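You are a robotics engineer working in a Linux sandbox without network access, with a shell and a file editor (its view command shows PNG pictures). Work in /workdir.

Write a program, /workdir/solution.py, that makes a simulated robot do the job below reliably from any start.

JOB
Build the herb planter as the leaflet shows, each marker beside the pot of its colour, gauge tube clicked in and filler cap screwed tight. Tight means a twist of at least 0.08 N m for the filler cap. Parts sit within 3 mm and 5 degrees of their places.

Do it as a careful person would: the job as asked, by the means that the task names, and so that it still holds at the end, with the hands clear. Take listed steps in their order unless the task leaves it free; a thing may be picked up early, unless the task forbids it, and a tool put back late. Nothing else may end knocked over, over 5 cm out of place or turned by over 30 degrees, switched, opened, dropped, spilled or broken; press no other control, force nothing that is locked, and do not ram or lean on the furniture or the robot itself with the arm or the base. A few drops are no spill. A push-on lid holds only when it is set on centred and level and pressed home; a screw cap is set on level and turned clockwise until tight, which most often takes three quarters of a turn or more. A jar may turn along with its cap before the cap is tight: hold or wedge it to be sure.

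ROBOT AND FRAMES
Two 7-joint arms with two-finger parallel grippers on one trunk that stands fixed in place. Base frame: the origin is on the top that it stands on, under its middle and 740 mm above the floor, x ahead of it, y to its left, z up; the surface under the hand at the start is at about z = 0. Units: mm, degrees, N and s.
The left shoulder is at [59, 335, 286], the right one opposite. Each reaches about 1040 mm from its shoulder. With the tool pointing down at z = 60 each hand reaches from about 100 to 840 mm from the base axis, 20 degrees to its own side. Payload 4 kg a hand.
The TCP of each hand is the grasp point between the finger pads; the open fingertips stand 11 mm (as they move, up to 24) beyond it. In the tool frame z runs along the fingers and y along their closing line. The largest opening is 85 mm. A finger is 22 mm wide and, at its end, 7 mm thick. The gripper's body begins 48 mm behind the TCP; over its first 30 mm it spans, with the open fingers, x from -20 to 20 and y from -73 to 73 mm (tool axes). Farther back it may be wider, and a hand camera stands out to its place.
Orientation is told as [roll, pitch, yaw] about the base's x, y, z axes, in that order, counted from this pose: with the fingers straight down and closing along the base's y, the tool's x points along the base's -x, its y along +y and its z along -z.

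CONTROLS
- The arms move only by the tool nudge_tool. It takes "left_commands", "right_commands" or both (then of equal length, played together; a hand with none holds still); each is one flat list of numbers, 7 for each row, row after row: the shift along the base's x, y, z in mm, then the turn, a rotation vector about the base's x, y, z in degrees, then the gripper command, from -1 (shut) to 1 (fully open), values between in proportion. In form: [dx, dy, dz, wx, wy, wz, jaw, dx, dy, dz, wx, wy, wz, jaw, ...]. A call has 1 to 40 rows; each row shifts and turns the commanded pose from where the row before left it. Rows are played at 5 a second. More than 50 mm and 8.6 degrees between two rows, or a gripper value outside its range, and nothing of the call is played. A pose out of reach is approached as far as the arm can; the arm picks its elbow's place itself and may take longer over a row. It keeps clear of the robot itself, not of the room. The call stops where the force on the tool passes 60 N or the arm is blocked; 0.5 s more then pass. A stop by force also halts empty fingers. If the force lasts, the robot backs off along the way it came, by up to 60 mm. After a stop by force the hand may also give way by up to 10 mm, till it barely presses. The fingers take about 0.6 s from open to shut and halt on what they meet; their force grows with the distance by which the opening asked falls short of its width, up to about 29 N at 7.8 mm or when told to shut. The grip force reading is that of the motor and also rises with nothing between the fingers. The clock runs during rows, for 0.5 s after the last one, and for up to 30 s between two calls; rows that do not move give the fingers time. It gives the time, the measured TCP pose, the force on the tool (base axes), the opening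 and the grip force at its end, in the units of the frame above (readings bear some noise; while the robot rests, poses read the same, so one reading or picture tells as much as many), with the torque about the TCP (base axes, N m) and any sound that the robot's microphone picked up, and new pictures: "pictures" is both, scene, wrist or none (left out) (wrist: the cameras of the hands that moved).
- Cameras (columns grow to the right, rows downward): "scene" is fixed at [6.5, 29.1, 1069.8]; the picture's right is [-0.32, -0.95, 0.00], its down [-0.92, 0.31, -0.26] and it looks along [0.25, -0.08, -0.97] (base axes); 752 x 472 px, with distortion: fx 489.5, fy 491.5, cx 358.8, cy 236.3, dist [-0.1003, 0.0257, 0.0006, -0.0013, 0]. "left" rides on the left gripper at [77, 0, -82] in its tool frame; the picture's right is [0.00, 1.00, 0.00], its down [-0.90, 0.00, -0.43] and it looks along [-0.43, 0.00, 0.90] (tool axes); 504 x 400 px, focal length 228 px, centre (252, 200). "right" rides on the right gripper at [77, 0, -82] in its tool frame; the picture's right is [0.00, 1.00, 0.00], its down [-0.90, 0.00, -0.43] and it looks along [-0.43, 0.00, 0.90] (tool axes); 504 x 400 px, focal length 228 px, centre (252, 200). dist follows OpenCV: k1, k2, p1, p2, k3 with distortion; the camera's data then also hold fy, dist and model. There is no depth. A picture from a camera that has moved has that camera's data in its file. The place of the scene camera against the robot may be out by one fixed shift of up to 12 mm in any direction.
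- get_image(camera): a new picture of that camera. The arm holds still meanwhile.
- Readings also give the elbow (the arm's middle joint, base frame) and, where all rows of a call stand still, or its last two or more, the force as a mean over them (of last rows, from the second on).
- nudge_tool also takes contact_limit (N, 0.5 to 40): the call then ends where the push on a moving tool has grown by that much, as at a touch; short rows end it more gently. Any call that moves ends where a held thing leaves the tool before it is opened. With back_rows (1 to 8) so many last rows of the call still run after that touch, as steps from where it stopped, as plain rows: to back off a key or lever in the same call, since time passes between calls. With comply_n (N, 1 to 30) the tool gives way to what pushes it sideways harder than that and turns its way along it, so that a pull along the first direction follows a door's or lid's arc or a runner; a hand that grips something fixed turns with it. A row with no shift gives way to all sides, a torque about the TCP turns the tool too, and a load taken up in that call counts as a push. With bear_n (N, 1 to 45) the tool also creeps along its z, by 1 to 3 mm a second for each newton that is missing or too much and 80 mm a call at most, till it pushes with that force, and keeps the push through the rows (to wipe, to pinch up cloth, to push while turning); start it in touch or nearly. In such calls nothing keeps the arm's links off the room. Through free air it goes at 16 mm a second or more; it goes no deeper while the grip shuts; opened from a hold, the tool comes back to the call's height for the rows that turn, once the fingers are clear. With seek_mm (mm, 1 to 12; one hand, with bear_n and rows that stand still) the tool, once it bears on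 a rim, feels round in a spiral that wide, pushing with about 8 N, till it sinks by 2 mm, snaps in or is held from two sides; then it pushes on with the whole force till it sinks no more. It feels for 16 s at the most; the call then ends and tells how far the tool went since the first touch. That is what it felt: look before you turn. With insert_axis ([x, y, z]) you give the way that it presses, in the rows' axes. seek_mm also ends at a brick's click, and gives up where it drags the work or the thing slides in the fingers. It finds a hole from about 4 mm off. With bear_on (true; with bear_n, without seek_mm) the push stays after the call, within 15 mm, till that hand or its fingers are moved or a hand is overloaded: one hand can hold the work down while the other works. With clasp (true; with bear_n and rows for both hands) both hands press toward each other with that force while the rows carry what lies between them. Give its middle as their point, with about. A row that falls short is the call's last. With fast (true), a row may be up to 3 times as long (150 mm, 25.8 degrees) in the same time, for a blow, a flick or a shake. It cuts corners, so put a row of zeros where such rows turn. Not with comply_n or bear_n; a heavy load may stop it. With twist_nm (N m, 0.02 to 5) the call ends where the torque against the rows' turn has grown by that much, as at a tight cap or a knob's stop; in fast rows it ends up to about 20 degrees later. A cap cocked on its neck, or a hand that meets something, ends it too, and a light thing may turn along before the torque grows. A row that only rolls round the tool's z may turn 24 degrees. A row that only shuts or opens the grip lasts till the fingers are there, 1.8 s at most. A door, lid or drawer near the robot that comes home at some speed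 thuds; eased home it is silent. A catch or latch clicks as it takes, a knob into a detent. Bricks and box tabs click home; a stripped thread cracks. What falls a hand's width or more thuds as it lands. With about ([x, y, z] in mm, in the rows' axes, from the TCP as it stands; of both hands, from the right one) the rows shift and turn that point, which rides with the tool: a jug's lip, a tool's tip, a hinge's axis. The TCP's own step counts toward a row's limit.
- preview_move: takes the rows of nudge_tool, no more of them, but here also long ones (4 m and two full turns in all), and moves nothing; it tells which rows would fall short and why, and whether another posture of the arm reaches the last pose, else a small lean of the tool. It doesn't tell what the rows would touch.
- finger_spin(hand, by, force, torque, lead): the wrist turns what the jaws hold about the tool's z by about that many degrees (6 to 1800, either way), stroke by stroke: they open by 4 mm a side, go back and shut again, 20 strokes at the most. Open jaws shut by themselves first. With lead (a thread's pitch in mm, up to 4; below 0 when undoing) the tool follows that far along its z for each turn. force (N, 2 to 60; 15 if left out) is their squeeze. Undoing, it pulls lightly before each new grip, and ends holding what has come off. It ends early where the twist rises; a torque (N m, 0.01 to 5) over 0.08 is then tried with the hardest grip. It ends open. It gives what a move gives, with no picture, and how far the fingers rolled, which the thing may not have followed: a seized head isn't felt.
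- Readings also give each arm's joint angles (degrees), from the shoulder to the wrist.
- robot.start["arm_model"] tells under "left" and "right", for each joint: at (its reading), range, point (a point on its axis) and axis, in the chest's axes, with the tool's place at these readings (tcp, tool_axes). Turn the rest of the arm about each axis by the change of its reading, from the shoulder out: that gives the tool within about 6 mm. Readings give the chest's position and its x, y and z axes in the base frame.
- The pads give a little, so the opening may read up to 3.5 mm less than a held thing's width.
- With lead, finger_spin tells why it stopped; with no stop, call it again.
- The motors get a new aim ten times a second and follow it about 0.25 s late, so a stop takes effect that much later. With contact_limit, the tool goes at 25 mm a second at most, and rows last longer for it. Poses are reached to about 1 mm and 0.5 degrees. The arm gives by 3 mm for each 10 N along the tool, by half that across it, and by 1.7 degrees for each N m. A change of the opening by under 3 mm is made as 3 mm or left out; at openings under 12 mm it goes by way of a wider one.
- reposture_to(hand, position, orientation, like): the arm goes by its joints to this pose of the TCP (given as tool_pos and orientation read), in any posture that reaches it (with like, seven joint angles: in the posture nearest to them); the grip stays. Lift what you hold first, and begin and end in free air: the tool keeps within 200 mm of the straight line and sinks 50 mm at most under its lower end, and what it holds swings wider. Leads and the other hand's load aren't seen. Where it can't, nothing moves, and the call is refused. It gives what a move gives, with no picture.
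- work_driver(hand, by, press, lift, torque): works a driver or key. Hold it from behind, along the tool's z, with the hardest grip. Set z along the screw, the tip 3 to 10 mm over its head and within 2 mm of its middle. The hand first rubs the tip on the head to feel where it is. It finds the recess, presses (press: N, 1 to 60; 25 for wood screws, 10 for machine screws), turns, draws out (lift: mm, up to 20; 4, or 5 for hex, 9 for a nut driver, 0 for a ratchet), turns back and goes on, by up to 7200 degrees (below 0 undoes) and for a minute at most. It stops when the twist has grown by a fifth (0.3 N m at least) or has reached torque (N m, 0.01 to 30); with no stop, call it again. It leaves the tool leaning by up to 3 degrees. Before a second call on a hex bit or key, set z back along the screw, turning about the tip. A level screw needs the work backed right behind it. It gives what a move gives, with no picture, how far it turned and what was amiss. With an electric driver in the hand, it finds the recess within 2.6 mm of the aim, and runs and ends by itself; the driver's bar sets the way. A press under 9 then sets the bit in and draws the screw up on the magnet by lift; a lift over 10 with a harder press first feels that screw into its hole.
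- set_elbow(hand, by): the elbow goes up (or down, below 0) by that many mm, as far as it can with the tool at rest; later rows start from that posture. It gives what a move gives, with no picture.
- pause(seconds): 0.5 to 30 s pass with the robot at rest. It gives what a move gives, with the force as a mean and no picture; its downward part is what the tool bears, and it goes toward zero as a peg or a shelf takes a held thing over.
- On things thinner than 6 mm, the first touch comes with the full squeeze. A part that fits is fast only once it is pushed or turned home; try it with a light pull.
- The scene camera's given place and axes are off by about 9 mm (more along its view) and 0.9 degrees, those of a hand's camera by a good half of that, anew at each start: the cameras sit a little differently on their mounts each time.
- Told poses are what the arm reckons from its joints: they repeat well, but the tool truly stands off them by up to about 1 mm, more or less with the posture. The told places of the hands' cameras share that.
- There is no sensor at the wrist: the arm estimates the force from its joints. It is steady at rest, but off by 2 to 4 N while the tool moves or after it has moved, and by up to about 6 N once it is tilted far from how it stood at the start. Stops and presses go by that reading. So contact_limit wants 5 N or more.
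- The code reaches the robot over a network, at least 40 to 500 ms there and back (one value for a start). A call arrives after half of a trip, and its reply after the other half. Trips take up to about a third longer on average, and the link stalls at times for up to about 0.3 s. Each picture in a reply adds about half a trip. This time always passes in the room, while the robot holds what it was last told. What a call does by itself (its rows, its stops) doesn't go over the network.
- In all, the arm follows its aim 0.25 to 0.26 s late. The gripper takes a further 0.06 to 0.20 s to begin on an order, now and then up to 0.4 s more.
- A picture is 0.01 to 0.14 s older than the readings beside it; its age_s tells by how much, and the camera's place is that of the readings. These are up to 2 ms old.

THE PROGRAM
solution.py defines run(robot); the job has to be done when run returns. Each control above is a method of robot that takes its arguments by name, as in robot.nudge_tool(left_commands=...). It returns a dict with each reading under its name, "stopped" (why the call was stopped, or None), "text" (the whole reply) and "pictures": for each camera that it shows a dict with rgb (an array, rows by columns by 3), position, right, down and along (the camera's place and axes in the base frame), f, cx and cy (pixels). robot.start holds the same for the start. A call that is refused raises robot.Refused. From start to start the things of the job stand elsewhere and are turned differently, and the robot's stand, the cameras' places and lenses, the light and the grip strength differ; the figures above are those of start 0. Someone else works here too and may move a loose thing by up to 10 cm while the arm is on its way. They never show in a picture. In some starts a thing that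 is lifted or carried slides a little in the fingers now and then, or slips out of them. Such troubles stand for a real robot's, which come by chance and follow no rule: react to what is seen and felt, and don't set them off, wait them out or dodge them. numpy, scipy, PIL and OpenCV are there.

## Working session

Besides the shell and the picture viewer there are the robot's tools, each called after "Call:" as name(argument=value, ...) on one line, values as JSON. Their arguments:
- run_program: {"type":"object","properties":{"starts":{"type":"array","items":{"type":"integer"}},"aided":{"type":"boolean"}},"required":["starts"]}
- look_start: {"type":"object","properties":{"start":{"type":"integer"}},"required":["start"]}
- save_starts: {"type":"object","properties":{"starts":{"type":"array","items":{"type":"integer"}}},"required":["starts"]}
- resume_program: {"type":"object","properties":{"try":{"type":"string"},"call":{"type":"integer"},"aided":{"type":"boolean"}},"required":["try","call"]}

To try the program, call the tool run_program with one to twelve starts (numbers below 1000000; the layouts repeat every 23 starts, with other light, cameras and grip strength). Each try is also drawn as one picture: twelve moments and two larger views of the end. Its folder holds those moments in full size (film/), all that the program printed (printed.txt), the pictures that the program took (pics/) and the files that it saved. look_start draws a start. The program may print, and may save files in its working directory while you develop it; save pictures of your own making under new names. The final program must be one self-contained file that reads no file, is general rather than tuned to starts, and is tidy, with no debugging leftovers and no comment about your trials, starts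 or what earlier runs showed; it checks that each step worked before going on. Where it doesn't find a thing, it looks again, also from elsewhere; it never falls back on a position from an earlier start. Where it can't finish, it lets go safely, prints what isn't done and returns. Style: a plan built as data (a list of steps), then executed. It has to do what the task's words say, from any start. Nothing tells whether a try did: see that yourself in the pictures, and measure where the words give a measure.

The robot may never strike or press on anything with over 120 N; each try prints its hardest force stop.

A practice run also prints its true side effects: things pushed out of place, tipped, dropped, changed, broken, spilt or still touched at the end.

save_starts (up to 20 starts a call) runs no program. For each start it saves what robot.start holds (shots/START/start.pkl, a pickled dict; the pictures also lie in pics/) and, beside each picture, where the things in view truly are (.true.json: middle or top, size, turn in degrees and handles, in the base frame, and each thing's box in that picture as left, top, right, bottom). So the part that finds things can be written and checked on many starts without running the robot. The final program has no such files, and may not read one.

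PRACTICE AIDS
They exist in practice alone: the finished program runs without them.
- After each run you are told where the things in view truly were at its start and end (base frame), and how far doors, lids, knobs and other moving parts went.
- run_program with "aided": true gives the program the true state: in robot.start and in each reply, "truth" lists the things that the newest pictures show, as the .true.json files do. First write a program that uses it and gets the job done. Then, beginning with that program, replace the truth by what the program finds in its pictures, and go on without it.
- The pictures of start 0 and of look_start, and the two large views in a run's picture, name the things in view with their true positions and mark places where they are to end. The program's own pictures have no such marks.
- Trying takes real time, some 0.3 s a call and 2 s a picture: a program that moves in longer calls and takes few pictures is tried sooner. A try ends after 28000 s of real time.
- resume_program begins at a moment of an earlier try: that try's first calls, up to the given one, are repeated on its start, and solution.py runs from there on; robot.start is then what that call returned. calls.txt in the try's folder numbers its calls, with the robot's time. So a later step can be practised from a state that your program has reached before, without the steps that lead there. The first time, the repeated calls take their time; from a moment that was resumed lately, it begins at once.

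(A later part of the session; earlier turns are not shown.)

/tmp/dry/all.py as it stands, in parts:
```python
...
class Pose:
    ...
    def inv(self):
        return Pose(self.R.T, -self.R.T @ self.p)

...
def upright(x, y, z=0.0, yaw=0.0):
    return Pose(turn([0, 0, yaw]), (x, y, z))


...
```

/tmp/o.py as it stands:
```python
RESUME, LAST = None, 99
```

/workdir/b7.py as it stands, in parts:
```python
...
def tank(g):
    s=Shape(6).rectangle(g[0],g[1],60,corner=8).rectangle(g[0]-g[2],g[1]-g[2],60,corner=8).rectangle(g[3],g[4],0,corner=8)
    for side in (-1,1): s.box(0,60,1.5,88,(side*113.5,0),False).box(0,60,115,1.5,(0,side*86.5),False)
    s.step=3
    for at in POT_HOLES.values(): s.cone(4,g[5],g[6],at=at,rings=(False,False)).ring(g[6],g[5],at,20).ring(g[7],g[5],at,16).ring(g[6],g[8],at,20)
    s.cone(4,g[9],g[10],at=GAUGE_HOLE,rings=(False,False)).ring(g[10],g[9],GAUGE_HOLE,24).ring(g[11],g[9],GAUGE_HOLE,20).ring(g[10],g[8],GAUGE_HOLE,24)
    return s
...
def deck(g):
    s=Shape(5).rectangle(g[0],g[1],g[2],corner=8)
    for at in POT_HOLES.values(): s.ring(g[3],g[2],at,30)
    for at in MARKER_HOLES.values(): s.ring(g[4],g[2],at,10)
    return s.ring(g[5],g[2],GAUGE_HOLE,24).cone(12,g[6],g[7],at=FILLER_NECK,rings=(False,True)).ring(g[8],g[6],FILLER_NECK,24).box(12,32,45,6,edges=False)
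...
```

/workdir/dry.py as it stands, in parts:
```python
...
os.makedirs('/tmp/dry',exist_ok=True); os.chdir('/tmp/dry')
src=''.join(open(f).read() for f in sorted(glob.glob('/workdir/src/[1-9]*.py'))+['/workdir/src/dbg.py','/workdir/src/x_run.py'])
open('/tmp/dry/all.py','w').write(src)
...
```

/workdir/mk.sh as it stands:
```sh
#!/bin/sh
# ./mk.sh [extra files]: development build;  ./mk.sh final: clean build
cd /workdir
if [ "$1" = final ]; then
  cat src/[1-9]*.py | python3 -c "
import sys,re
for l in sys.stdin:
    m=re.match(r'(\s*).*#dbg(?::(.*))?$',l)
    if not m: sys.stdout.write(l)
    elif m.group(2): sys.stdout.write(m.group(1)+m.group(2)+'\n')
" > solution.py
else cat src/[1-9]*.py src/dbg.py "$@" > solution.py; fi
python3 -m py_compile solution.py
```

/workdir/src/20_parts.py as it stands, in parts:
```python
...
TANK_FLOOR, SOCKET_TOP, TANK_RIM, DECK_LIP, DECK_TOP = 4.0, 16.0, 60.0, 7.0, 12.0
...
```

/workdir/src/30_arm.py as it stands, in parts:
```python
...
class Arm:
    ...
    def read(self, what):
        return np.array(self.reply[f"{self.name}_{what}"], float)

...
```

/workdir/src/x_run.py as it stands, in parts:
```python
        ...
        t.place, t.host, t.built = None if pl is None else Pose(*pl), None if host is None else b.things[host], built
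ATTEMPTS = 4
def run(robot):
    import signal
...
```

```bash
cd /workdir && cat src/60_bench.py src/45_search.py src/35_hand.py src/dbg.py
```

```text
# ---------------------------------------------------------------- what stands where

TALLEST_PART = 85.0


@dataclass(eq=False)
class Thing:
    kind: Kind
    colour: str
    place: Pose = None          # in the base frame, or in its host's; None while it is held or not yet seen
    host: "Thing" = None
    built: bool = False

    @property
    def pose(self):
        return self.place if self.host is None else self.host.pose @ self.place

    def __str__(self):
        return f"{self.colour} {self.kind.name}" if self.colour in POT_HOLES else self.kind.name


class Bench(Mover):
    """Knows the things on the table, and looks for them."""

    def __init__(self, robot, things):
        super().__init__(robot)
        self.things = things
        self.table = self.leaflet = self.hold = None
        self.ghosts = []        # kinds and places where a close look found nothing

    def shapes(self, *left_out):
        known = [thing for thing in self.things if thing.place is not None and thing not in left_out]
        return [(LEAFLET, self.leaflet), (STAND, Pose())] + [(thing.kind.shape, thing.pose) for thing in known]

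    def relief(self, *left_out):
        return Relief(self.table, self.shapes(*left_out))

    def skyline(self):
        """The relief for ways across the table, on which a part may stand anywhere."""
        return Relief(self.table, self.shapes(), TALLEST_PART)

    def load(self, arm):
        return self.hold.load if self.hold and self.hold.arm is arm else ()

    def look(self, arm):
        return View(arm, arm.picture())

    def take_turn(self, arm):
        """Get the other arm out of this one's way."""
        other = self.other(arm)
        if np.abs(other.joints - PARKED).max() > 8:
            self.travel(other, other.forward(PARKED)[2], self.skyline(), self.load(other))

    def visit(self, arm, spot, distance, dislike=lambda yaw: 0):
        """Views of spot from above: one, or none where the arm cannot get there."""
        relief = self.skyline()
        pose = self.viewpoint(arm, spot, distance, relief, dislike)
        if pose is None:
            return []
        try:
            self.take_turn(arm)
            self.travel(arm, pose, relief, self.load(arm))
        except Trouble as trouble:  #dbg:except Trouble:
            log("   visit:", trouble)  #dbg
            return []
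        mark(arm, "visit")  #dbg
        return [self.look(arm)]

    def sweep(self, stagger=1):
        """Views of the whole table."""
        stations = [self.table(vec(5 + 80 * stagger * (-1) ** i, y, 0)) for i, y in enumerate(range(-480, 481, 120))]
        views = []
        for arm in self.arms:
            for spot in sorted((spot for spot in stations if (spot[1] > 0) == (arm.side > 0)), key=lambda spot: -abs(spot[1])):
                views += self.visit(arm, spot, 330, lambda yaw: abs(wrap(yaw - 90, 180)) / 30)
        return views

    def circle_round(self, arm, pose):
        """Views of a large thing from four sides and from near and far."""
        views, used = [], []
        for distance, aside in ((190, 50), (290, -50), (190, -50), (240, 50)):
            views += self.visit(arm, pose(vec(aside, 0, 30)), distance,
                                lambda yaw: sum(max(0, 85 - abs(wrap(yaw - other))) for other in used) / 10)
            used.append(heading(arm.aim.R[:, 1]) - 90)
        return views

    def places(self, step, around=None, reach=120):
        """Spots on the table, all over it or near a point."""
        spots = self.table(grid(-395, 395, -590, 590, step))
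        return spots if around is None else spots[np.linalg.norm((spots - around)[:, :2], axis=1) < reach]

    def credit(self, kind, pose):
        """How far a sighting at this pose is to be believed."""
        return 0.7 ** sum(kind is other and np.linalg.norm(pose(kind.pivot) - spot) < 15 for other, spot in self.ghosts)

    def gather(self, things, views, around=None, reach=120):
        """Look for things in what the others leave free of the pictures; gives those that were not surely seen."""
        racks = [thing for thing in self.things if thing.kind in (FLOAT_RACK, MARKER_RACK)]
        furniture, doubtful = Relief(self.table, [(LEAFLET, self.leaflet)]), []
        for (kind, colour), group in itertools.groupby(things, lambda thing: (thing.kind, thing.colour)):
            group = list(group)
            others = self.shapes(*group, *(() if group[0] in racks else racks))
            for lying in (False, True)[kind in (TUBE, MARKER):1 + bool(kind.lying)]:
                found = search(kind, colour, views, self.places(kind.step, around, reach), len(group), lying, others)
                found = sorted(((score * self.credit(kind, pose), pose) for score, pose in found
                                if furniture.headroom(pose(on_axis(0, kind.core)), 0).min() > -12), key=lambda entry: -entry[0])
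                if sum(score > kind.sure for score, _ in found) >= len(group):
                    break
            for view in views:
                view.cache.clear()
            log("   gather", group[0], ' | '.join('%.2f %s %.0f %.0f' % (s, p.p, p.yaw, p.tilt) for s, p in found[:len(group) + 1]))  #dbg
            for thing, (score, pose) in zip(group, found + [(0, None)] * len(group)):
                if score > kind.sure or (thing.place is None and score > 0.6 * kind.sure):
                    thing.place = pose
                if score <= kind.sure:
                    doubtful.append(thing)
        return doubtful

    def hunt(self, thing, around):
        """Look for a thing near a point, then from other sides, then all over the table."""
        arm = min(self.arms, key=lambda arm: (bool(self.load(arm)), abs(np.linalg.norm((around - arm.shoulder)[:2]) - 450)))
        spot, views, used = around * (1, 1, 0), [], []
        for distance in (300, 230, 300, 230):
            views += self.visit(arm, spot, distance, lambda yaw: sum(max(0, 120 - abs(wrap(yaw - other))) for other in used) / 20)
            used.append(heading(arm.aim.R[:, 1]) - 90)
            if len(views) > 1 and not self.gather([thing], views, spot, 220):
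                return
        for stagger in (1, -1):
            views += self.sweep(stagger)
            if not self.gather([thing], views):
                return
        if thing.place is None:
            raise Trouble(f"the {thing} is nowhere to be seen")

    def survey(self):
        """Find the furniture, the cameras' true seats and all the things."""
        for arm in self.arms:
            arm.move(arm.aim.raised(max(0, 330 - arm.aim.p[2])))
        for arm in self.arms:
            self.swing(arm, arm.forward(OVERLOOKING)[2])
        for arm in self.arms: mark(arm, "park")  #dbg
        overview = [self.look(arm) for arm in self.arms]
        self.table, self.leaflet = find_furniture(overview)
        views = self.sweep()
        spots = self.table(grid(-250, 150, -550, 550, 10))
        for arm in self.arms:
            arm.tint = np.median(np.vstack([sample(view.chroma, view.project(spots)[None])[0][view.shows(spots)]
                                            for view in overview + views if view.arm is arm]), 0)
        tank = self.things[0]
        if self.gather([tank], views):
            views += self.sweep(-1)
            if self.gather([tank], views):
                raise Trouble("the tank was not found")
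        for arm in self.arms[::-1]:
            views += self.circle_round(arm, tank.pose)
        own = {arm: [view for view in views if view.arm is arm] for arm in self.arms}
        for arm in self.arms:
            tank.place = seat_roughly(arm, TANK, tank.pose, own[arm])
            tank.place, = seat_finely(arm, [(TANK.shape, tank.pose)], own[arm], (4, 3, 3, 2, 2, 1.5))
            log("  seat", arm.name, seat(arm), arm.tint)  #dbg
        large = [thing for thing in self.things if thing.kind in (TANK, DECK, POT, CAP)]
        unseen = self.gather(large, views)
        for arm in self.arms:
            seat_finely(arm, [(thing.kind.shape, upright(*thing.pose.p[:2], 0, thing.pose.yaw)) for thing in large
                              if thing not in unseen and thing.pose.tilt < 30], own[arm], (4, 3, 3, 2, 2, 2, 1.5, 1.5))
            log("  seat", arm.name, seat(arm))  #dbg
        doubtful = self.gather([thing for thing in self.things if thing in unseen or thing not in large], views)
        if doubtful:
            self.gather(doubtful, views + self.sweep(-1))
        snap("survey", views, self.shapes()[2:], 1)  #dbg


# ---------------------------------------------------------------- looking for parts

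def colour_scores(colour, points, shifts, views):
    """How well the pictures show a colour at the points, for each of the shifts."""
    total, count = np.zeros(len(shifts)), np.zeros(len(shifts))
    for view in views:
        camera = view.camera
        where = view.lookup(camera.inv()(points), shifts @ camera.R)
        shown = view.clear.take(where)
        total += (view.colour_map(colour).take(where) * shown).mean(1)
        count += shown.mean(1)
    return total / (count + 0.1)


def edge_share(shape, pose, views, blockers=()):
    """The share of a shape's edges that the pictures show."""
    found = total = 0.0
    for view in views:
        _, _, gaps, weights = edge_terms(shape, pose, view, 2, blockers)
        found += (weights * np.exp(-(gaps / 1.5) ** 2)).sum()
        total += len(gaps)
    return found / (total + 12)


def judge(kind, colour, pose, views, blockers=()):
    """How surely a part is at this pose, from 0 to 1."""
    spots, tints = pose(kind.spots), []
    for view in views:
        shown = spots[view.shows(spots) & ~hidden(spots, view, blockers)]
        tints += list(view.colour_map(colour).take(view.lookup(view.camera.inv()(shown))[0]))
    return edge_share(kind.shape, pose, views, blockers) * float(ramp(sum(tints) / (len(tints) + 0.1 * len(spots)), 0.1, 0.7))


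def resting_poses(kind, lying):
    """Ways that a part may rest, in groups that differ by a turn only, each with its core over the origin."""
    ways = [(0, kind.core, kind.period)] + [(tilt, height, 360) for tilt, height in kind.lying if lying]
    reach = np.linalg.norm(kind.hull - kind.pivot, axis=1)
    for tilt, height, period in ways:
        stride = np.degrees(1.5 * kind.step / np.median(reach[reach > np.median(reach) - 1e-6]))
        spins = [turn([0, 0, yaw]) @ turn([tilt, 0, 0]) for yaw in np.arange(0, max(period, 1), min(stride, 15))]
        yield [Pose(R, UP * height - R @ kind.pivot) for R in spins]


def search(kind, colour, whole_views, places, count, lying, blockers):
    """The likeliest poses of a part whose core is over one of the places, best first, each with its score."""
    views, rough = [view.without(blockers) for view in whole_views], []
    for group in resting_poses(kind, lying):
        telling = group[0](kind.spots if len(group) == 1 else kind.pivot[None])
        near = np.vstack([part[colour_scores(colour, telling, part, views) > 0.35]
                          for part in np.array_split(places, len(places) // 8000 + 1)])
        for pose in group:
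            tints = colour_scores(colour, pose(kind.spots), near, views)
            best = np.argsort(-tints)[:min((tints > 0.35).sum(), 12000 // len(group))]
            shifts, tints = near[best], tints[best]
            if len(shifts):
                scores = edge_scores(kind.shape, pose, shifts, views, kind.step) * np.sqrt(tints)
                rough += [(scores[i], pose, shifts[i]) for i in np.argsort(-scores)[:40 * count]]
    picked = []
    for _, pose, shift in sorted(rough, key=lambda entry: -entry[0]):
        if len(picked) < 3 + 3 * count and not any(
                np.linalg.norm(shift - near) < 5 * kind.step and np.trace(pose.R @ other.R.T) > 2.7 for other, near in picked):
            picked.append((pose, shift))
    results = []
    for pose, shift in picked:
        lies = pose.tilt > 1
        spread = (4, 4, 2, *[3 * kind.askew * lies] * 2, 8 if kind.period or lies else 0)
        for along in (0, -6, 6) if lies else (0,):
            fitted, _ = refine(kind.shape, pose.shifted(shift + along * pose.R[:, 2]), whole_views, spread, (4, 3, 2, 1.5),
                               blockers, pivot=kind.pivot)
            results.append((judge(kind, colour, fitted, whole_views, blockers), fitted))
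    distinct = []
    for score, pose in sorted(results, key=lambda entry: -entry[0]):
        if all(np.linalg.norm(pose(kind.pivot) - other(kind.pivot)) > 7 * kind.step for _, other in distinct):
            distinct.append((score, pose))
    return distinct


# ---------------------------------------------------------------- hand

def fingertip(opening):
    """How far the fingertips stand beyond the TCP."""
    return 11 + 54 * (np.sqrt(1 - ((opening / 2 - 5.1) / 57.15) ** 2) - 0.756)


def hand_pieces(opening):
    """The gripper as frustums along the tool's z; each end is (z, x from, x to, y from, y to)."""
    tip, half, knuckle = fingertip(opening), opening / 2, 66 + opening / 12
    finger = [((tip, -11, 11, half, half + 7), (tip - 7, -11, 11, half, half + 7)),
              ((tip - 7, -11, 11, half, half + 12), (tip - 42, -13, 13, half, half + 15)),
              ((tip - 42, -18, 18, max(half - 4, 1), half + 24), (tip - 55, -18, 18, max(half - 8, 1), half + 34)),
              ((tip - 55, -18, 18, max(half - 8, 1), half + 34), (-72, -20, 20, 5, knuckle)),
              ((-72, -20, 20, 0, knuckle), (-95, -20, 20, 0, 60))]
    mirrored = [tuple((z, x0, x1, -y1, -y0) for z, x0, x1, y0, y1 in ends) for ends in finger]
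    return finger + mirrored + [((-70, -32, 32, -40, 40), (-160, -40, 40, -42, 42))]


CAMERA_BODY = ((-72, 35, 98, -48, 48), (-135, 35, 112, -48, 48))


@functools.lru_cache(None)
def hand_points(opening):
    """Points all over the gripper and its camera, in the tool's frame."""
    points = []
    for ends in hand_pieces(opening) + [CAMERA_BODY]:
        step = 7 if ends[0][0] > -30 else 14
        for z, x0, x1, y0, y1 in np.linspace(*ends, int((ends[0][0] - ends[1][0]) / step / 1.5) + 2):
            xs, ys = np.meshgrid(np.linspace(x0, x1, int((x1 - x0) / step) + 2), np.linspace(y0, y1, int((y1 - y0) / step) + 2))
            points.append(np.c_[xs.ravel(), ys.ravel(), np.full(xs.size, z)])
    return np.vstack(points)


import builtins, json, time, traceback, pickle
LOG = open('log.txt', 'w')
np.set_printoptions(precision=1, suppress=True, linewidth=200, legacy='1.25')
def log(*a): builtins.print(*a, file=LOG, flush=True)
META = open('meta.jsonl', 'w')
def mark(arm, label):
    p = arm.picture()
    META.write(json.dumps(dict(label=label, hand=arm.name, pos=[float(x) for x in p['position']], width=arm.width, t=arm.reply['t'], seat=seat(arm).tolist())) + '\n'); META.flush()
def seat(arm):
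    d = MOUNT.inv() @ arm.mount; return np.r_[d.p, rotvec_of(d.R)]
def six(a, b):
    """pose b in the frame of a"""
    d = a.inv() @ b; return np.r_[d.p, rotvec_of(d.R)]
SNAPS = [0]
T0, WATCHDOG = time.time(), 4000
def snap(label, views, items, k=2, blockers=()):
    for v in views:
        im = np.clip(255 * (v.rgb / 255.) ** .7, 0, 255).astype(np.uint8)
        im = cv2.resize(im, None, fx=k, fy=k, interpolation=cv2.INTER_CUBIC)
        for i, (shape, pose) in enumerate(items):
            P, n = seen_outline(shape, pose, v, blockers); P = P[P[:, 2] > 20]; P = P[v.is_clear(P)]
            for p in v.pixels(P):
                cv2.circle(im, tuple(np.int32(((p + .5) * k - .5) * 8)), 3 * k, (255, 0, 0) if i == 0 else (0, 255, 255), -1, cv2.LINE_AA, 3)
        SNAPS[0] += 1
        cv2.imwrite('ov%03d_%s.jpg' % (SNAPS[0], label.replace(' ', '')), im[:, :, ::-1], [1, 88])
class Counted:
    """counts calls and keeps the truths that were told"""
    def __init__(s, robot): s.r = robot; s.n = 0; s.start = robot.start; s.Refused = robot.Refused; s.t = robot.start['t']; s.truth = []; s.sounds = []
    def __getattr__(s, name):
        f = getattr(s.r, name)
        def call(**k):
            s.n += 1
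            if s.n > 1100 or time.time() - T0 > WATCHDOG: log('WATCHDOG', s.n, time.time() - T0); raise SystemExit
            r = f(**k); s.t = r.get('t', s.t)
            if r.get('truth'): s.truth = r['truth']
            odd = [l for l in r.get('text', '').split('\n') if not l.startswith(('left_', 'right_', 'chest', 't:', 'truth', 'right joints', 'left joints', 'taken', 'head pan')) and l.strip()]
            if odd: log('      [%d %s t=%.0f] %s' % (s.n, name, s.t, ' | '.join(odd).replace("the force on the tool changed by as much as was asked; the commanded pose now lies on the row's line, as far along as the tool got", 'TOUCH')[:230]))
            return r
        return call
def told_truth(robot, near, frame=Pose()):
    for t in robot.truth:
        if np.hypot(*(vec(*t['centre'])[:2] - near[:2])) < 25: log('      truth', t['name'], frame.inv()(t['centre']), round(wrap(t['yaw'] - frame.yaw)), t.get('tilt'))
```

```bash
cd /workdir && python3 - <<'E'
import re
s=open('src/x_run.py').read()
s=s.replace("ATTEMPTS = 4\n","""    tank, deck = b.things[:2]
    if deck.built and tank.host is None: tank.host, tank.place = deck, upright(0, 0, TANK_RIM - DECK_LIP).inv()
ATTEMPTS = 4
""")
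open('src/x_run.py','w').write(s)
E
grep STEP runs/017_start0/log.txt | head -20; echo "RESUME, LAST = ('017_start0',6), 99" > /tmp/o.py && ./mk.sh src/x_run.py /tmp/o.py; cat src/30_arm.py
```

```text
STEP 0 wick call 43 t 152 cpu 61 real 285
STEP 1 wick call 78 t 244 cpu 62 real 403
STEP 2 wick call 92 t 276 cpu 63 real 448
STEP 3 wick call 108 t 312 cpu 64 real 489
STEP 4 float call 123 t 349 cpu 65 real 532
STEP 5 deck call 140 t 389 cpu 65 real 584
STEP 6 filler cap call 154 t 427 cpu 66 real 634


# ---------------------------------------------------------------- arms

UPPER_ARM, FOREARM, WRIST_TO_TCP = 420.8, 314.4, 309.5
FULL_OPENING = 85.0
MOUNT = Pose(turn([0, -25.5, 0]) @ turn([0, 0, 90]), (77, 0, -82))
OVERLOOKING = vec(0, 0, 0, 55, 0, 105, 0)
PARKED = vec(0, -15, 0, 70, 0, 80, 0)
STRETCHED = vec(0, 20, 0, 85, 0, 75, 0)


class Trouble(Exception):
    """A step went wrong in a way that another attempt may mend."""


class Lost(Trouble):
    """A thing is not where it was last seen."""

    def __init__(self, thing, around):
        super().__init__(f"the {thing} was not found")
        self.thing, self.around = thing, around


def camera_pose(picture):
    u, _, vt = np.linalg.svd(np.array([picture["right"], picture["down"], picture["along"]], float).T)
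    return Pose(u @ vt, picture["position"])


class Arm:
    """Moves one arm and keeps track of its commanded pose. Joint angles are signed as on the right arm."""

    def __init__(self, robot, name):
        self.robot, self.name = robot, name
        self.side = 1 if name == "left" else -1
        self.signs = vec(-self.side, 1, -self.side, 1, -self.side, 1, -self.side)
        self.shoulder = vec(60, 330 * self.side, 285.7)
        self.reply = robot.start
        self.opening = FULL_OPENING
        self.aim = self.told()
        self.mount, self.calibrated, self.tint = MOUNT, False, None

    def read(self, what):
        return np.array(self.reply[f"{self.name}_{what}"], float)

    @property
    def width(self):
        return float(self.read("gripper_width"))

    @property
    def joints(self):
        return self.read("joint angles") * self.signs

    def told(self):
        picture = (self.reply.get("pictures") or {}).get(self.name)
        if picture is not None:
            return camera_pose(picture) @ MOUNT.inv()
        spin = Rotation.from_euler("xyz", self.read("orientation"), degrees=True).as_matrix()
        return Pose(spin @ TOOL_DOWN, self.read("tool_pos"))

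    def forward(self, q):
        """Elbow, wrist and tool pose at these joint angles."""
        upper = turn([0, 0, q[0]]) @ turn([0, q[1], 0])
        fore = upper @ turn([0, 0, -q[2]]) @ turn([0, q[3], 0])
        hand = fore @ turn([0, 0, -q[4]]) @ turn([0, q[5], 0]) @ turn([0, 0, 180 - q[6]])
        elbow = self.shoulder + UPPER_ARM * upper[:, 2]
        wrist = elbow + FOREARM * fore[:, 2]
        return elbow, wrist, Pose(hand, wrist + WRIST_TO_TCP * hand[:, 2])

    def inverse(self, tool, swivel=0.0):
        """Joint angles with the elbow up, and their strain: 0 in easy postures, 1 at the joints' ends."""
        out = tool.p - WRIST_TO_TCP * tool.R[:, 2] - self.shoulder
        span, flat = np.linalg.norm(out), np.hypot(*out[:2])
        bend = np.degrees(np.arccos(np.clip((span ** 2 - UPPER_ARM ** 2 - FOREARM ** 2) / (2 * UPPER_ARM * FOREARM), -1, 1)))
        fore = turn([0, 0, -swivel]) @ turn([0, bend, 0])
        x, y, z = UPPER_ARM * UP + FOREARM * fore[:, 2]
        ahead = np.sqrt(max(flat ** 2 - y ** 2, 0))
        q = vec(heading(out) - heading((ahead, y)), heading((out[2], ahead)) - heading((z, x)), swivel, bend, 0, 0, 0)
        M = (turn([0, 0, q[0]]) @ turn([0, q[1], 0]) @ fore).T @ tool.R
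        q[4:] = -heading(M[:, 2]), angle_between(M[:, 2], UP), wrap(180 - heading((-M[2, 0], M[2, 1])))
        strain = max(0, (q[3] - 132) / 10, (span - 665) / 50, (q[5] - 92) / 20, (32 - q[5]) / 20, (abs(q[4]) - 55) / 50,
                     (abs(q[6]) - 128) / 37, (abs(q[0]) - 120) / 40, (-self.side * q[0] - 85) / 15, (150 - ahead) / 40,
                     abs(swivel) / 60)
        if abs(q[6]) > 150 and not swivel and q[1] > 20:        # the elbow swings aside to spare the last joint
            eased = [self.inverse(tool, 1.5 * (limit - q[6] % 360)) for limit in (150, 210)]
            return min((q, strain), *eased, key=lambda posture: posture[1])
        return q, strain

    def play(self, poses, hold=1, picture=False, **options):
        """Send the tool through the poses, one a row; gives the reason if it was stopped."""
        poses = list(poses) + [poses[-1] if poses else self.aim] * hold
        jaw = float(np.clip(2 * self.opening / FULL_OPENING - 1, -1, 1))
        for first in range(0, len(poses), 40):
            rows = []
            for pose in poses[first:first + 40]:
                rows += [*(pose.p - self.aim.p), *rotvec_of(pose.R @ self.aim.R.T), jaw]
                self.aim = pose
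            if picture and first + 40 >= len(poses):
                options["pictures"] = "wrist"
            self.reply = self.robot.nudge_tool(**{f"{self.name}_commands": [float(x) for x in rows]}, **options)
            if self.reply["stopped"] or "bear_n" in options:
                self.aim = self.told()
                return self.reply["stopped"]
        return None

    def path(self, targets, step=25.0):
        """Poses along straight ways through the targets, with a still one at each corner."""
        poses, last = [], self.aim
        for target in targets:
            spin, shift = rotvec_of(target.R @ last.R.T), target.p - last.p
            count = int(max(1, np.ceil(np.linalg.norm(shift) / step), np.ceil(np.linalg.norm(spin) / 8)))
            poses += poses[-1:] + [Pose(turn(spin * t) @ last.R, last.p + t * shift) for t in np.arange(1, count + 1) / count]
            last = target
        return poses

    def arrived(self, target):
        if self.reply["stopped"]:
            self.aim = self.told()
            raise Trouble(f"the {self.name} arm was stopped: {self.reply['stopped']}")
        told = self.told()
        if np.linalg.norm(told.p - target.p) > 6 or np.linalg.norm(rotvec_of(told.R @ target.R.T)) > 3:
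            self.aim = told
            log("   short", target.p, six(target, told), self.joints, self.inverse(target))  #dbg
            raise Trouble(f"the {self.name} arm fell short")
        self.aim = target

    def move(self, *targets, step=25.0, picture=False):
        """Go straight from target to target through free air."""
        self.play(self.path(targets, step), 2 if picture else 1, picture)
        self.arrived(targets[-1])

    def feel(self, target, force, step=3.0):
        """Go straight toward target until something pushes back; gives how far above it the tool has stayed."""
        self.play(self.path([target], step), contact_limit=force)
        return self.told().p[2] - target.p[2]

    def swing(self, target):
        """Go by the joints through free air, into the posture with the elbow up."""
        orientation = Rotation.from_matrix(target.R @ TOOL_DOWN).as_euler("xyz", degrees=True)
        self.reply = self.robot.reposture_to(hand=self.name, position=target.p.tolist(), orientation=orientation.tolist(),
                                             like=(self.inverse(target)[0] * self.signs).tolist())
        self.arrived(target)

    def grip(self, opening):
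        self.opening = float(np.clip(opening, 0, FULL_OPENING))
        self.play([], hold=2)
        return self.width

    def picture(self):
        if self.name not in (self.reply.get("pictures") or {}):
            self.reply = {**self.reply, **self.robot.get_image(camera=self.name)}
        return self.reply["pictures"][self.name]
```

Call:
resume_program(try="017_start0", call=154, aided=true)

```text
start 0: the program ran to its end; ended at 2567 s after 778 calls; force stops 0; side effects: none; picture: runs/018_start0/film.png
truly, at the start (base frame, mm): planter tank middle [305.0, -188.0, 30.0], turned -90.0 degrees; planter deck middle [197.0, -535.0, 16.0], turned 8.0 degrees; wick middle [453.0, -386.0, 23.0], turned -138.0 degrees; green herb pot middle [358.0, -13.0, 36.0], turned -30.0 degrees; clear dome middle [221.0, 182.0, 29.0], turned 4.0 degrees; green marker middle [445.0, 70.0, 28.0], turned -3.0 degrees; wick middle [122.0, -226.0, 23.0], turned -168.0 degrees; purple herb pot middle [136.0, 125.0, 36.0], turned -27.0 degrees; clear dome middle [380.0, 299.0, 29.0], turned 30.0 degrees; purple marker middle [467.0, 209.0, 33.0], turned -90.0 degrees; wick middle [364.0, -363.0, 23.0], turned -104.0 degrees; yellow herb pot middle [112.0, -72.0, 36.0], turned -11.0 degrees; clear dome middle [554.0, 161.0, 29.0], turned 1.0 degrees; yellow marker middle [449.0, -41.0, 28.0], turned -2.0 degrees; wick middle [563.0, -534.0, 23.0], turned 101.0 degrees; orange herb pot middle [358.0, 115.0, 36.0], turned -37.0 degrees
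truly, at the end (base frame, mm): planter tank middle [306.0, -189.0, 30.0], turned -90.0 degrees; planter deck middle [307.0, -190.0, 69.0], turned -90.0 degrees; green herb pot middle [347.0, -121.0, 73.0], turned -31.0 degrees; clear dome middle [221.0, 182.0, 29.0], turned 4.0 degrees; green marker middle [380.0, -157.0, 78.0], turned -90.0 degrees; purple herb pot middle [346.0, -201.0, 73.0], turned -72.0 degrees; clear dome middle [380.0, 299.0, 29.0], turned 30.0 degrees; purple marker middle [380.0, -236.0, 78.0], turned -90.0 degrees; yellow herb pot middle [268.0, -121.0, 73.0], turned 4.0 degrees; clear dome middle [268.0, -201.0, 105.0], turned 0.0 degrees; yellow marker middle [234.0, -156.0, 78.0], turned -90.0 degrees; orange herb pot middle [267.0, -201.0, 73.0], turned -22.0 degrees; clear dome middle [204.0, 21.0, 29.0], turned 53.0 degrees; orange marker middle [234.0, -236.0, 78.0], turned 90.0 degrees; level float middle [351.0, -267.0, 45.0], turned -66.0 degrees; gauge tube middle [352.0, -268.0, 91.0], turned 67.0 degrees
```

```bash
cd /workdir; wc -l runs/018_start0/log.txt; cut -c1-200 runs/018_start0/log.txt | head -150
```

```text
442 runs/018_start0/log.txt
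STEP 6 filler cap call 154 t 427 cpu 1 real 382
   direct cost 1.73
   left at [ 444.9 -121.4    0.6] lean 0 opening 60.6 [-49.5  54.8   0.   72.7   0.   52.5  49.5]
    refit filler cap 1 support 0.67 moved [ 1.  -0.9 -1.2  0.  -0.   0. ] z -0.5
    judge 0.66 (0.66)
    refit filler cap 2 support 0.66 moved [-0.3  0.  -0.5 -0.   0.   0. ] z -1.1
    share 0.58
    shut on 40.4 left -0.1 [ 0.5  1.   1.1 -0.1 -0.1 -0.2]
    in hand support 0.41 y -0.2 [-0.   0.   0.6  0.  -0.  -0. ]
    goal cost 0.15 rise 17 [-71.   54.7   0.   59.4  -0.   65.9 115.7]
    held 0.50 / 0.56 width 40.4 [-0.  -0.   0.5  0.  -0.  -0. ]
    refit deck 1 support 0.73 moved [-0.1  0.8 -1.   0.  -0.   0.1] z 52.5
    held 0.53 / 0.54 width 40.4 [-0.   0.   0.3  0.  -0.  -0. ]
    refit deck 2 support 0.71 moved [ 0.   0.1  0.2  0.  -0.  -0.1] z 52.6
      [168 nudge_tool t=461] stopped in row 7 (left hand): TOUCH
    lowered [0. 0. 0.] left 4.5 off [-0.1 -0.2 -4.5  0.   0.2 -0. ] F [ 1.5 -0.6  1.6]
      [169 nudge_tool t=464] stopped in row 6 (left hand): the torque grew by the amount asked; the commanded pose is now the measured one
    twist 60 z 94.7 [-70.3  54.6   1.2  59.   -1.3  66.5 100.9] T 0.19 [ 0.8  0.1 -0.1] STOP
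    twist 3 z 94.6 [-70.1  54.6   1.8  59.   -1.8  66.4  98.4] T 0.12 [0.8 2.4 4.4] 
    unhand 0.01 z 94.5
      [174 nudge_tool t=471] stopped in row 5 (left hand): the torque grew by the amount asked; the commanded pose is now the measured one
    twist 60 z 94.6 [-69.3  54.7   3.6  59.   -3.5  66.4  90.5] T 0.19 [ 0.1 -0.3 -0.7] STOP
    twist 3 z 94.6 [-69.   54.7   4.3  59.   -4.   66.4  88. ] T 0.26 [0.5 1.3 4.1] 
    unhand 0.06 z 94.5
    twist 60 z 94.7 [-63.5  55.8  17.4  59.  -15.6  66.9  34.2] T 0.16 [ 0.7 -1.2  3.9] 
    twist 60 z 94.0 [-58.6  58.1  29.9  58.5 -26.6  69.2 -20.1] T 0.09 [-1.5 -0.9  2.9] 
    twist 60 z 93.5 [-54.5  61.4  42.4  57.7 -37.8  73.1 -74.5] T -0.04 [-2.3  0.3  2.3] 
      [182 nudge_tool t=492] stopped in row 5 (left hand): the torque grew by the amount asked; the commanded pose is now the measured one
    twist 30 z 93.3 [-54.1  61.7  43.6  57.7 -38.9  73.5 -81.5] T -0.02 [-0.8  0.5 -0.7] STOP
    twist 3 z 93.3 [-54.   61.8  44.   57.8 -39.3  73.5 -83.8] T 0.06 [-0.3  1.9  4. ] 
    unhand 0.03 z 93.2
    unhand 0.01 z 93.3
      [191 nudge_tool t=514] stopped in row 15 (left hand): the torque grew by the amount asked; the commanded pose is now the measured one
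    twist 60 z 93.3 [-68.1  54.5   6.9  59.9  -6.5  65.3  67.9] T -0.01 [ 1.8 -0.2  0. ] STOP
    twist 3 z 93.3 [-67.8  54.5   7.5  60.   -7.   65.3  65.5] T 0.10 [0.  2.6 5.1] 
    unhand 0.01 z 93.2
    twist 60 z 92.9 [-61.8  56.   20.9  59.9 -18.5  66.2  11.8] T 0.11 [3.8 0.2 1.7] 
    twist 60 z 92.7 [-57.4  59.   33.2  58.1 -29.4  70.1 -42.8] T -0.13 [ 1.5 -0.2  3.1] 
      [198 nudge_tool t=531] stopped in row 4 (left hand): the torque grew by the amount asked; the commanded pose is now the measured one
    twist 60 z 92.6 [-56.9  59.5  34.8  57.9 -30.9  70.7 -51. ] T 0.18 [ 1.3 -0.1  1.7] STOP
    twist 3 z 92.6 [-56.7  59.7  35.4  57.9 -31.4  70.9 -53.5] T 0.13 [1.2 2.6 5.4] 
    unhand 0.00 z 92.5
    twist 50 z 92.0 [-54.4  62.2  44.   57.1 -39.7  74.1 -99.5] T -0.07 [-0.2 -1.7  4. ] 
    unhand 0.09 z 92.1
    twist 60 z 91.8 [-68.   54.7   7.1  59.9  -6.7  65.3  63.4] T 0.08 [ 0.1 -0.3  2.3] 
      [209 nudge_tool t=560] stopped in row 5 (left hand): the torque grew by the amount asked; the commanded pose is now the measured one
    twist 60 z 91.7 [-66.7  54.9   9.9  59.8  -9.1  65.3  51.9] T -0.02 [ 0.4  0.2 -0.8] STOP
    twist 3 z 91.7 [-66.4  55.   10.5  59.8  -9.7  65.3  49.6] T 0.20 [-0.5  1.   3.4] 
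    unhand 0.11 z 91.7
      [214 nudge_tool t=567] stopped in row 3 (left hand): the torque grew by the amount asked; the commanded pose is now the measured one
    twist 60 z 91.8 [-66.4  55.1  10.7  59.7 -10.   65.5  48.1] T 0.10 [0.8 0.1 1.5] STOP
    twist 3 z 91.8 [-66.1  55.1  11.3  59.7 -10.5  65.5  45.7] T 0.12 [1.6 1.5 6.2] 
    unhand 0.15 z 91.7
    open T -0.03
    settled [ 1.4  0.6  0.  -0.   0.  -0. ] 0.67
    check support 0.64 judge 0.63 [-0.1  0.  -0.7 -0.3 -0.  -0. ] felt [ -0.2   1.    1.4  -0.6  -0.5 -76.2]
STEP 7 gauge tube call 219 t 575 cpu 3 real 593
   direct cost inf
   stopover cost 3.84 [577.8 256.7  16.2] yaw 180 tilt 95
   left at [ 469.4 -210.2   16.2] lean 10 opening 40.4 [ -51.5   67.7    0.    43.2    9.9   72.7 -112.4]
    refit gauge tube 1 support 0.57 moved [ 0.6 -0.8  0.1 -0.   0.3 -0. ] z 15.4
    judge 0.58 (0.58)
    refit gauge tube 2 support 0.57 moved [-0.3  1.2 -0.   0.   0.  -0. ] z 16.5
    share 0.56
    shut on 20.4 left -0.4 [-0.5 -0.1  1.1 -0.   0.1  0.1]
    in hand support 0.45 y -0.5 [ 0.1  0.5 -0.1  0.3  0.  -0. ]
    goal cost 0.41 rise 7 [ -9.9  48.4   0.   89.5 -14.1  44.7 110.1]
    held 0.47 / 0.52 width 20.0 [ 0.   1.1 -0.3  1.2  0.  -0. ]
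      [230 nudge_tool t=626] stopped in row 8 (left hand): TOUCH
    set down, left 0.4
    open T 0.15
   direct cost 2.53
   left at [577.8 256.7  16.2] lean 50 opening 40.4 [  22.6   62.9    0.    80.7   48.8   70.  -144.4]
    refit gauge tube 1 support 0.61 moved [-6.1 -0.8 -0.4 -0.   0.8 -0.1] z 15.5
    judge 0.62 (0.62)
    refit gauge tube 2 support 0.63 moved [-0.3 -0.8 -0.5 -0.   0.5 -0. ] z 14.7
    share 0.60
    shut on 19.6 left -0.4 [-0.2 -0.   1.3  0.2  0.2 -0. ]
    in hand support 0.53 y -0.2 [-0.1 -0.4 -0.5 -1.4  0.  -0. ]
    goal cost 1.66 rise 14 [-43.4  60.2   0.   62.3  49.5  69.   64.7]
   refused [  24.5   46.2    3.2   79.    44.5   80.8 -128.6] (array([-47.5,  49.4,   0. ,  36.5,  45.2,  91.2,  94.5]), 0.6797704115925876) [ 331.8 -291.7  363.4]
    held 0.56 / 0.57 width 19.2 [ 0.  -1.9 -0.4 -2.3 -0.   0. ]
    refit deck 1 support 0.69 moved [ 0.2 -1.  -0.8  0.  -0.  -0. ] z 51.9
    held 0.51 / 0.54 width 19.2 [ 0.  -0.1 -0.1 -2.1 -0.   0. ]
    refit deck 2 support 0.66 moved [ 0.2  1.1  0.4 -0.  -0.  -0.2] z 52.2
      [248 nudge_tool t=685] stopped in row 6 (left hand): TOUCH
    lowered [0. 0. 0.] left 7.7 off [-5.4  0.7 -5.5 -0.  -0.1 -0.2] F [-0.3  0.2  0.1]
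      [250 nudge_tool t=689] stopped in row 4 (left hand): TOUCH
    lowered [1.2 0.  0. ] left 7.5 off [-5.4 -1.1 -5.3 -0.   0.2  0.4] F [1.1 2.3 1.2]
      [252 nudge_tool t=692] stopped in row 4 (left hand): TOUCH
    lowered [-1.2  0.   0. ] left 8.0 off [-5.7  1.  -5.7 -0.  -0.  -0.3] F [1.1 1.5 0.8]
      [254 nudge_tool t=695] stopped in row 4 (left hand): TOUCH
    lowered [0.6 1.  0. ] left 7.8 off [-5.5 -0.6 -5.6  0.3  0.   0. ] F [0.9 1.7 1.2]
      [256 nudge_tool t=699] stopped in row 5 (left hand): TOUCH
    lowered [-0.6 -1.   0. ] left 6.5 off [-4.6 -0.1 -4.6 -0.4 -0.1  0.1] F [ 0.4  2.2 -1.5]
      [258 nudge_tool t=702] stopped in row 4 (left hand): TOUCH
    lowered [-0.6  1.   0. ] left 7.9 off [-5.4  0.3 -5.8  0.3  0.1  0. ] F [ 1.1  1.7 -0.1]
      [260 nudge_tool t=705] stopped in row 4 (left hand): TOUCH
    lowered [ 0.6 -1.   0. ] left 7.5 off [-5.5  0.1 -5.2 -0.2 -0.3 -0.2] F [0.8 1.4 1.3]
      [262 nudge_tool t=708] stopped in row 4 (left hand): TOUCH
    lowered [2.3 0.  0. ] left 7.6 off [-5.7 -0.2 -5.1 -0.3  0.2  0.2] F [-0.2  2.8  0.5]
      [264 nudge_tool t=712] stopped in row 4 (left hand): TOUCH
    lowered [1.2 2.  0. ] left 7.9 off [-5.6  0.2 -5.6  0.4 -0.1 -0.1] F [ 1.8  2.6 -1. ]
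      [266 nudge_tool t=715] stopped in row 4 (left hand): TOUCH
    lowered [-1.1  2.   0. ] left 7.8 off [-5.4 -0.1 -5.7 -0.4  0.2 -0.2] F [ 1.   1.9 -1. ]
      [268 nudge_tool t=719] stopped in row 5 (left hand): TOUCH
    lowered [-2.3  0.   0. ] left 3.2 off [-3.1 -0.5 -1.5  0.2 -0.   0.2] F [-1.9  1.   0.1]
      [269 nudge_tool t=722] heard: snap
    pressed by 1.7 [-6.1  8.3 24.8] ['stopped', 'text', 't', 'chest position', 'chest axes', 'heard', 'truth', 'pictures']
    open T 0.28
  TROUBLE the gauge tube has not clicked in
    refit gauge tube 1 support 0.60 moved [ 0.5  0.4 -0.8  0.   0.  -0. ] z 58.7
    judge 0.62 (0.62)
    refit gauge tube 2 support 0.55 moved [-0.1  0.  -0.1  0.   0.   0. ] z 58.6
    share 0.48
    shut on 20.8 left -0.7 [-0.1  0.5  0.3  0.  -0.1 -0.1]
    in hand support 0.47 y -0.9 [-0.   0.   0.1 -0.   0.  -0. ]
      [280 nudge_tool t=750] stopped in row 13 (right hand): TOUCH
    pressed by 4.9 [-0.7 -1.7 -1.7] ['stopped', 'text', 't', 'chest position', 'chest axes', 'stopped in row 13 (right hand)', 'truth', 'pictures']
    open T 0.34
  TROUBLE the gauge tube has not clicked in
    refit gauge tube 1 support 0.46 moved [-1.4 -0.9 -0.3  0.   0.  -0. ] z 53.4
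    judge 0.47 (0.47)
  TROUBLE the gauge tube was not found
   gather gauge tube 0.19 [ 510.6 -344.    17.2] 0 95 | 0.18 [ 514.7 -383.6    0.4] 0 0
   gather gauge tube 0.22 [ 507.1 -411.5   16. ] 174 95 | 0.19 [ 514.7 -357.8    0.3] 0 0
   gather gauge tube 0.22 [ 507.1 -411.5   16. ] 174 95 | 0.19 [ 514.7 -357.8    0.3] 0 0
   gather gauge tube 0.23 [ 513.  -397.6    1. ] 0 0
   gather gauge tube 0.25 [ 521.4 -402.7   -0.3] 0 0
    refit gauge tube 1 support 0.56 moved [-0.1 -0.  -0.  -0.   0.   0. ] z 53.4
    judge 0.57 (0.57)
    refit gauge tube 2 support 0.50 moved [-0.  -0.   0.4  0.   0.  -0. ] z 53.7
    share 0.41
    shut on 20.8 left -0.9 [-0.2  0.8  0.4  0.2 -0.  -0. ]
    in hand support 0.21 y -0.1 [-0.   0.  -1.5 -0.  -0.  -0. ]
      [337 nudge_tool t=940] stopped in row 12 (right hand): TOUCH
    pressed by 3.4 [-0.2 -1.3  1. ] ['stopped', 'text', 't', 'chest position', 'chest axes', 'stopped in row 12 (right hand)', 'truth', 'pictures']
    open T 0.09
  TROUBLE the gauge tube has not clicked in
GIVEN UP the gauge tube has not clicked in
STEP 8 green pot call 339 t 944 cpu 40 real 993
   direct cost 0.10
   right at [357.7 -13.3   0.3] lean 0 opening 77.0 [ 46.8  37.2   0.  107.8  -0.   35.   -1.8]
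    refit green pot 1 support 0.88 moved [-0.1 -0.   0.4 -0.   0.   0. ] z 0.7
    judge 0.86 (0.86)
    refit green pot 2 support 0.90 moved [-0.   0.1  0.  -0.   0.   0. ] z 0.7
    share 0.84
      truth green herb pot [ 0.4  0.2 35.3] -30 0
    shut on 56.8 left 0.2 [-0.2  0.5 -0.6  0.  -0.  -0.3]
    in hand support 0.76 y -0.3 [-0.   0.   0.3 -0.  -0.   0. ]
```

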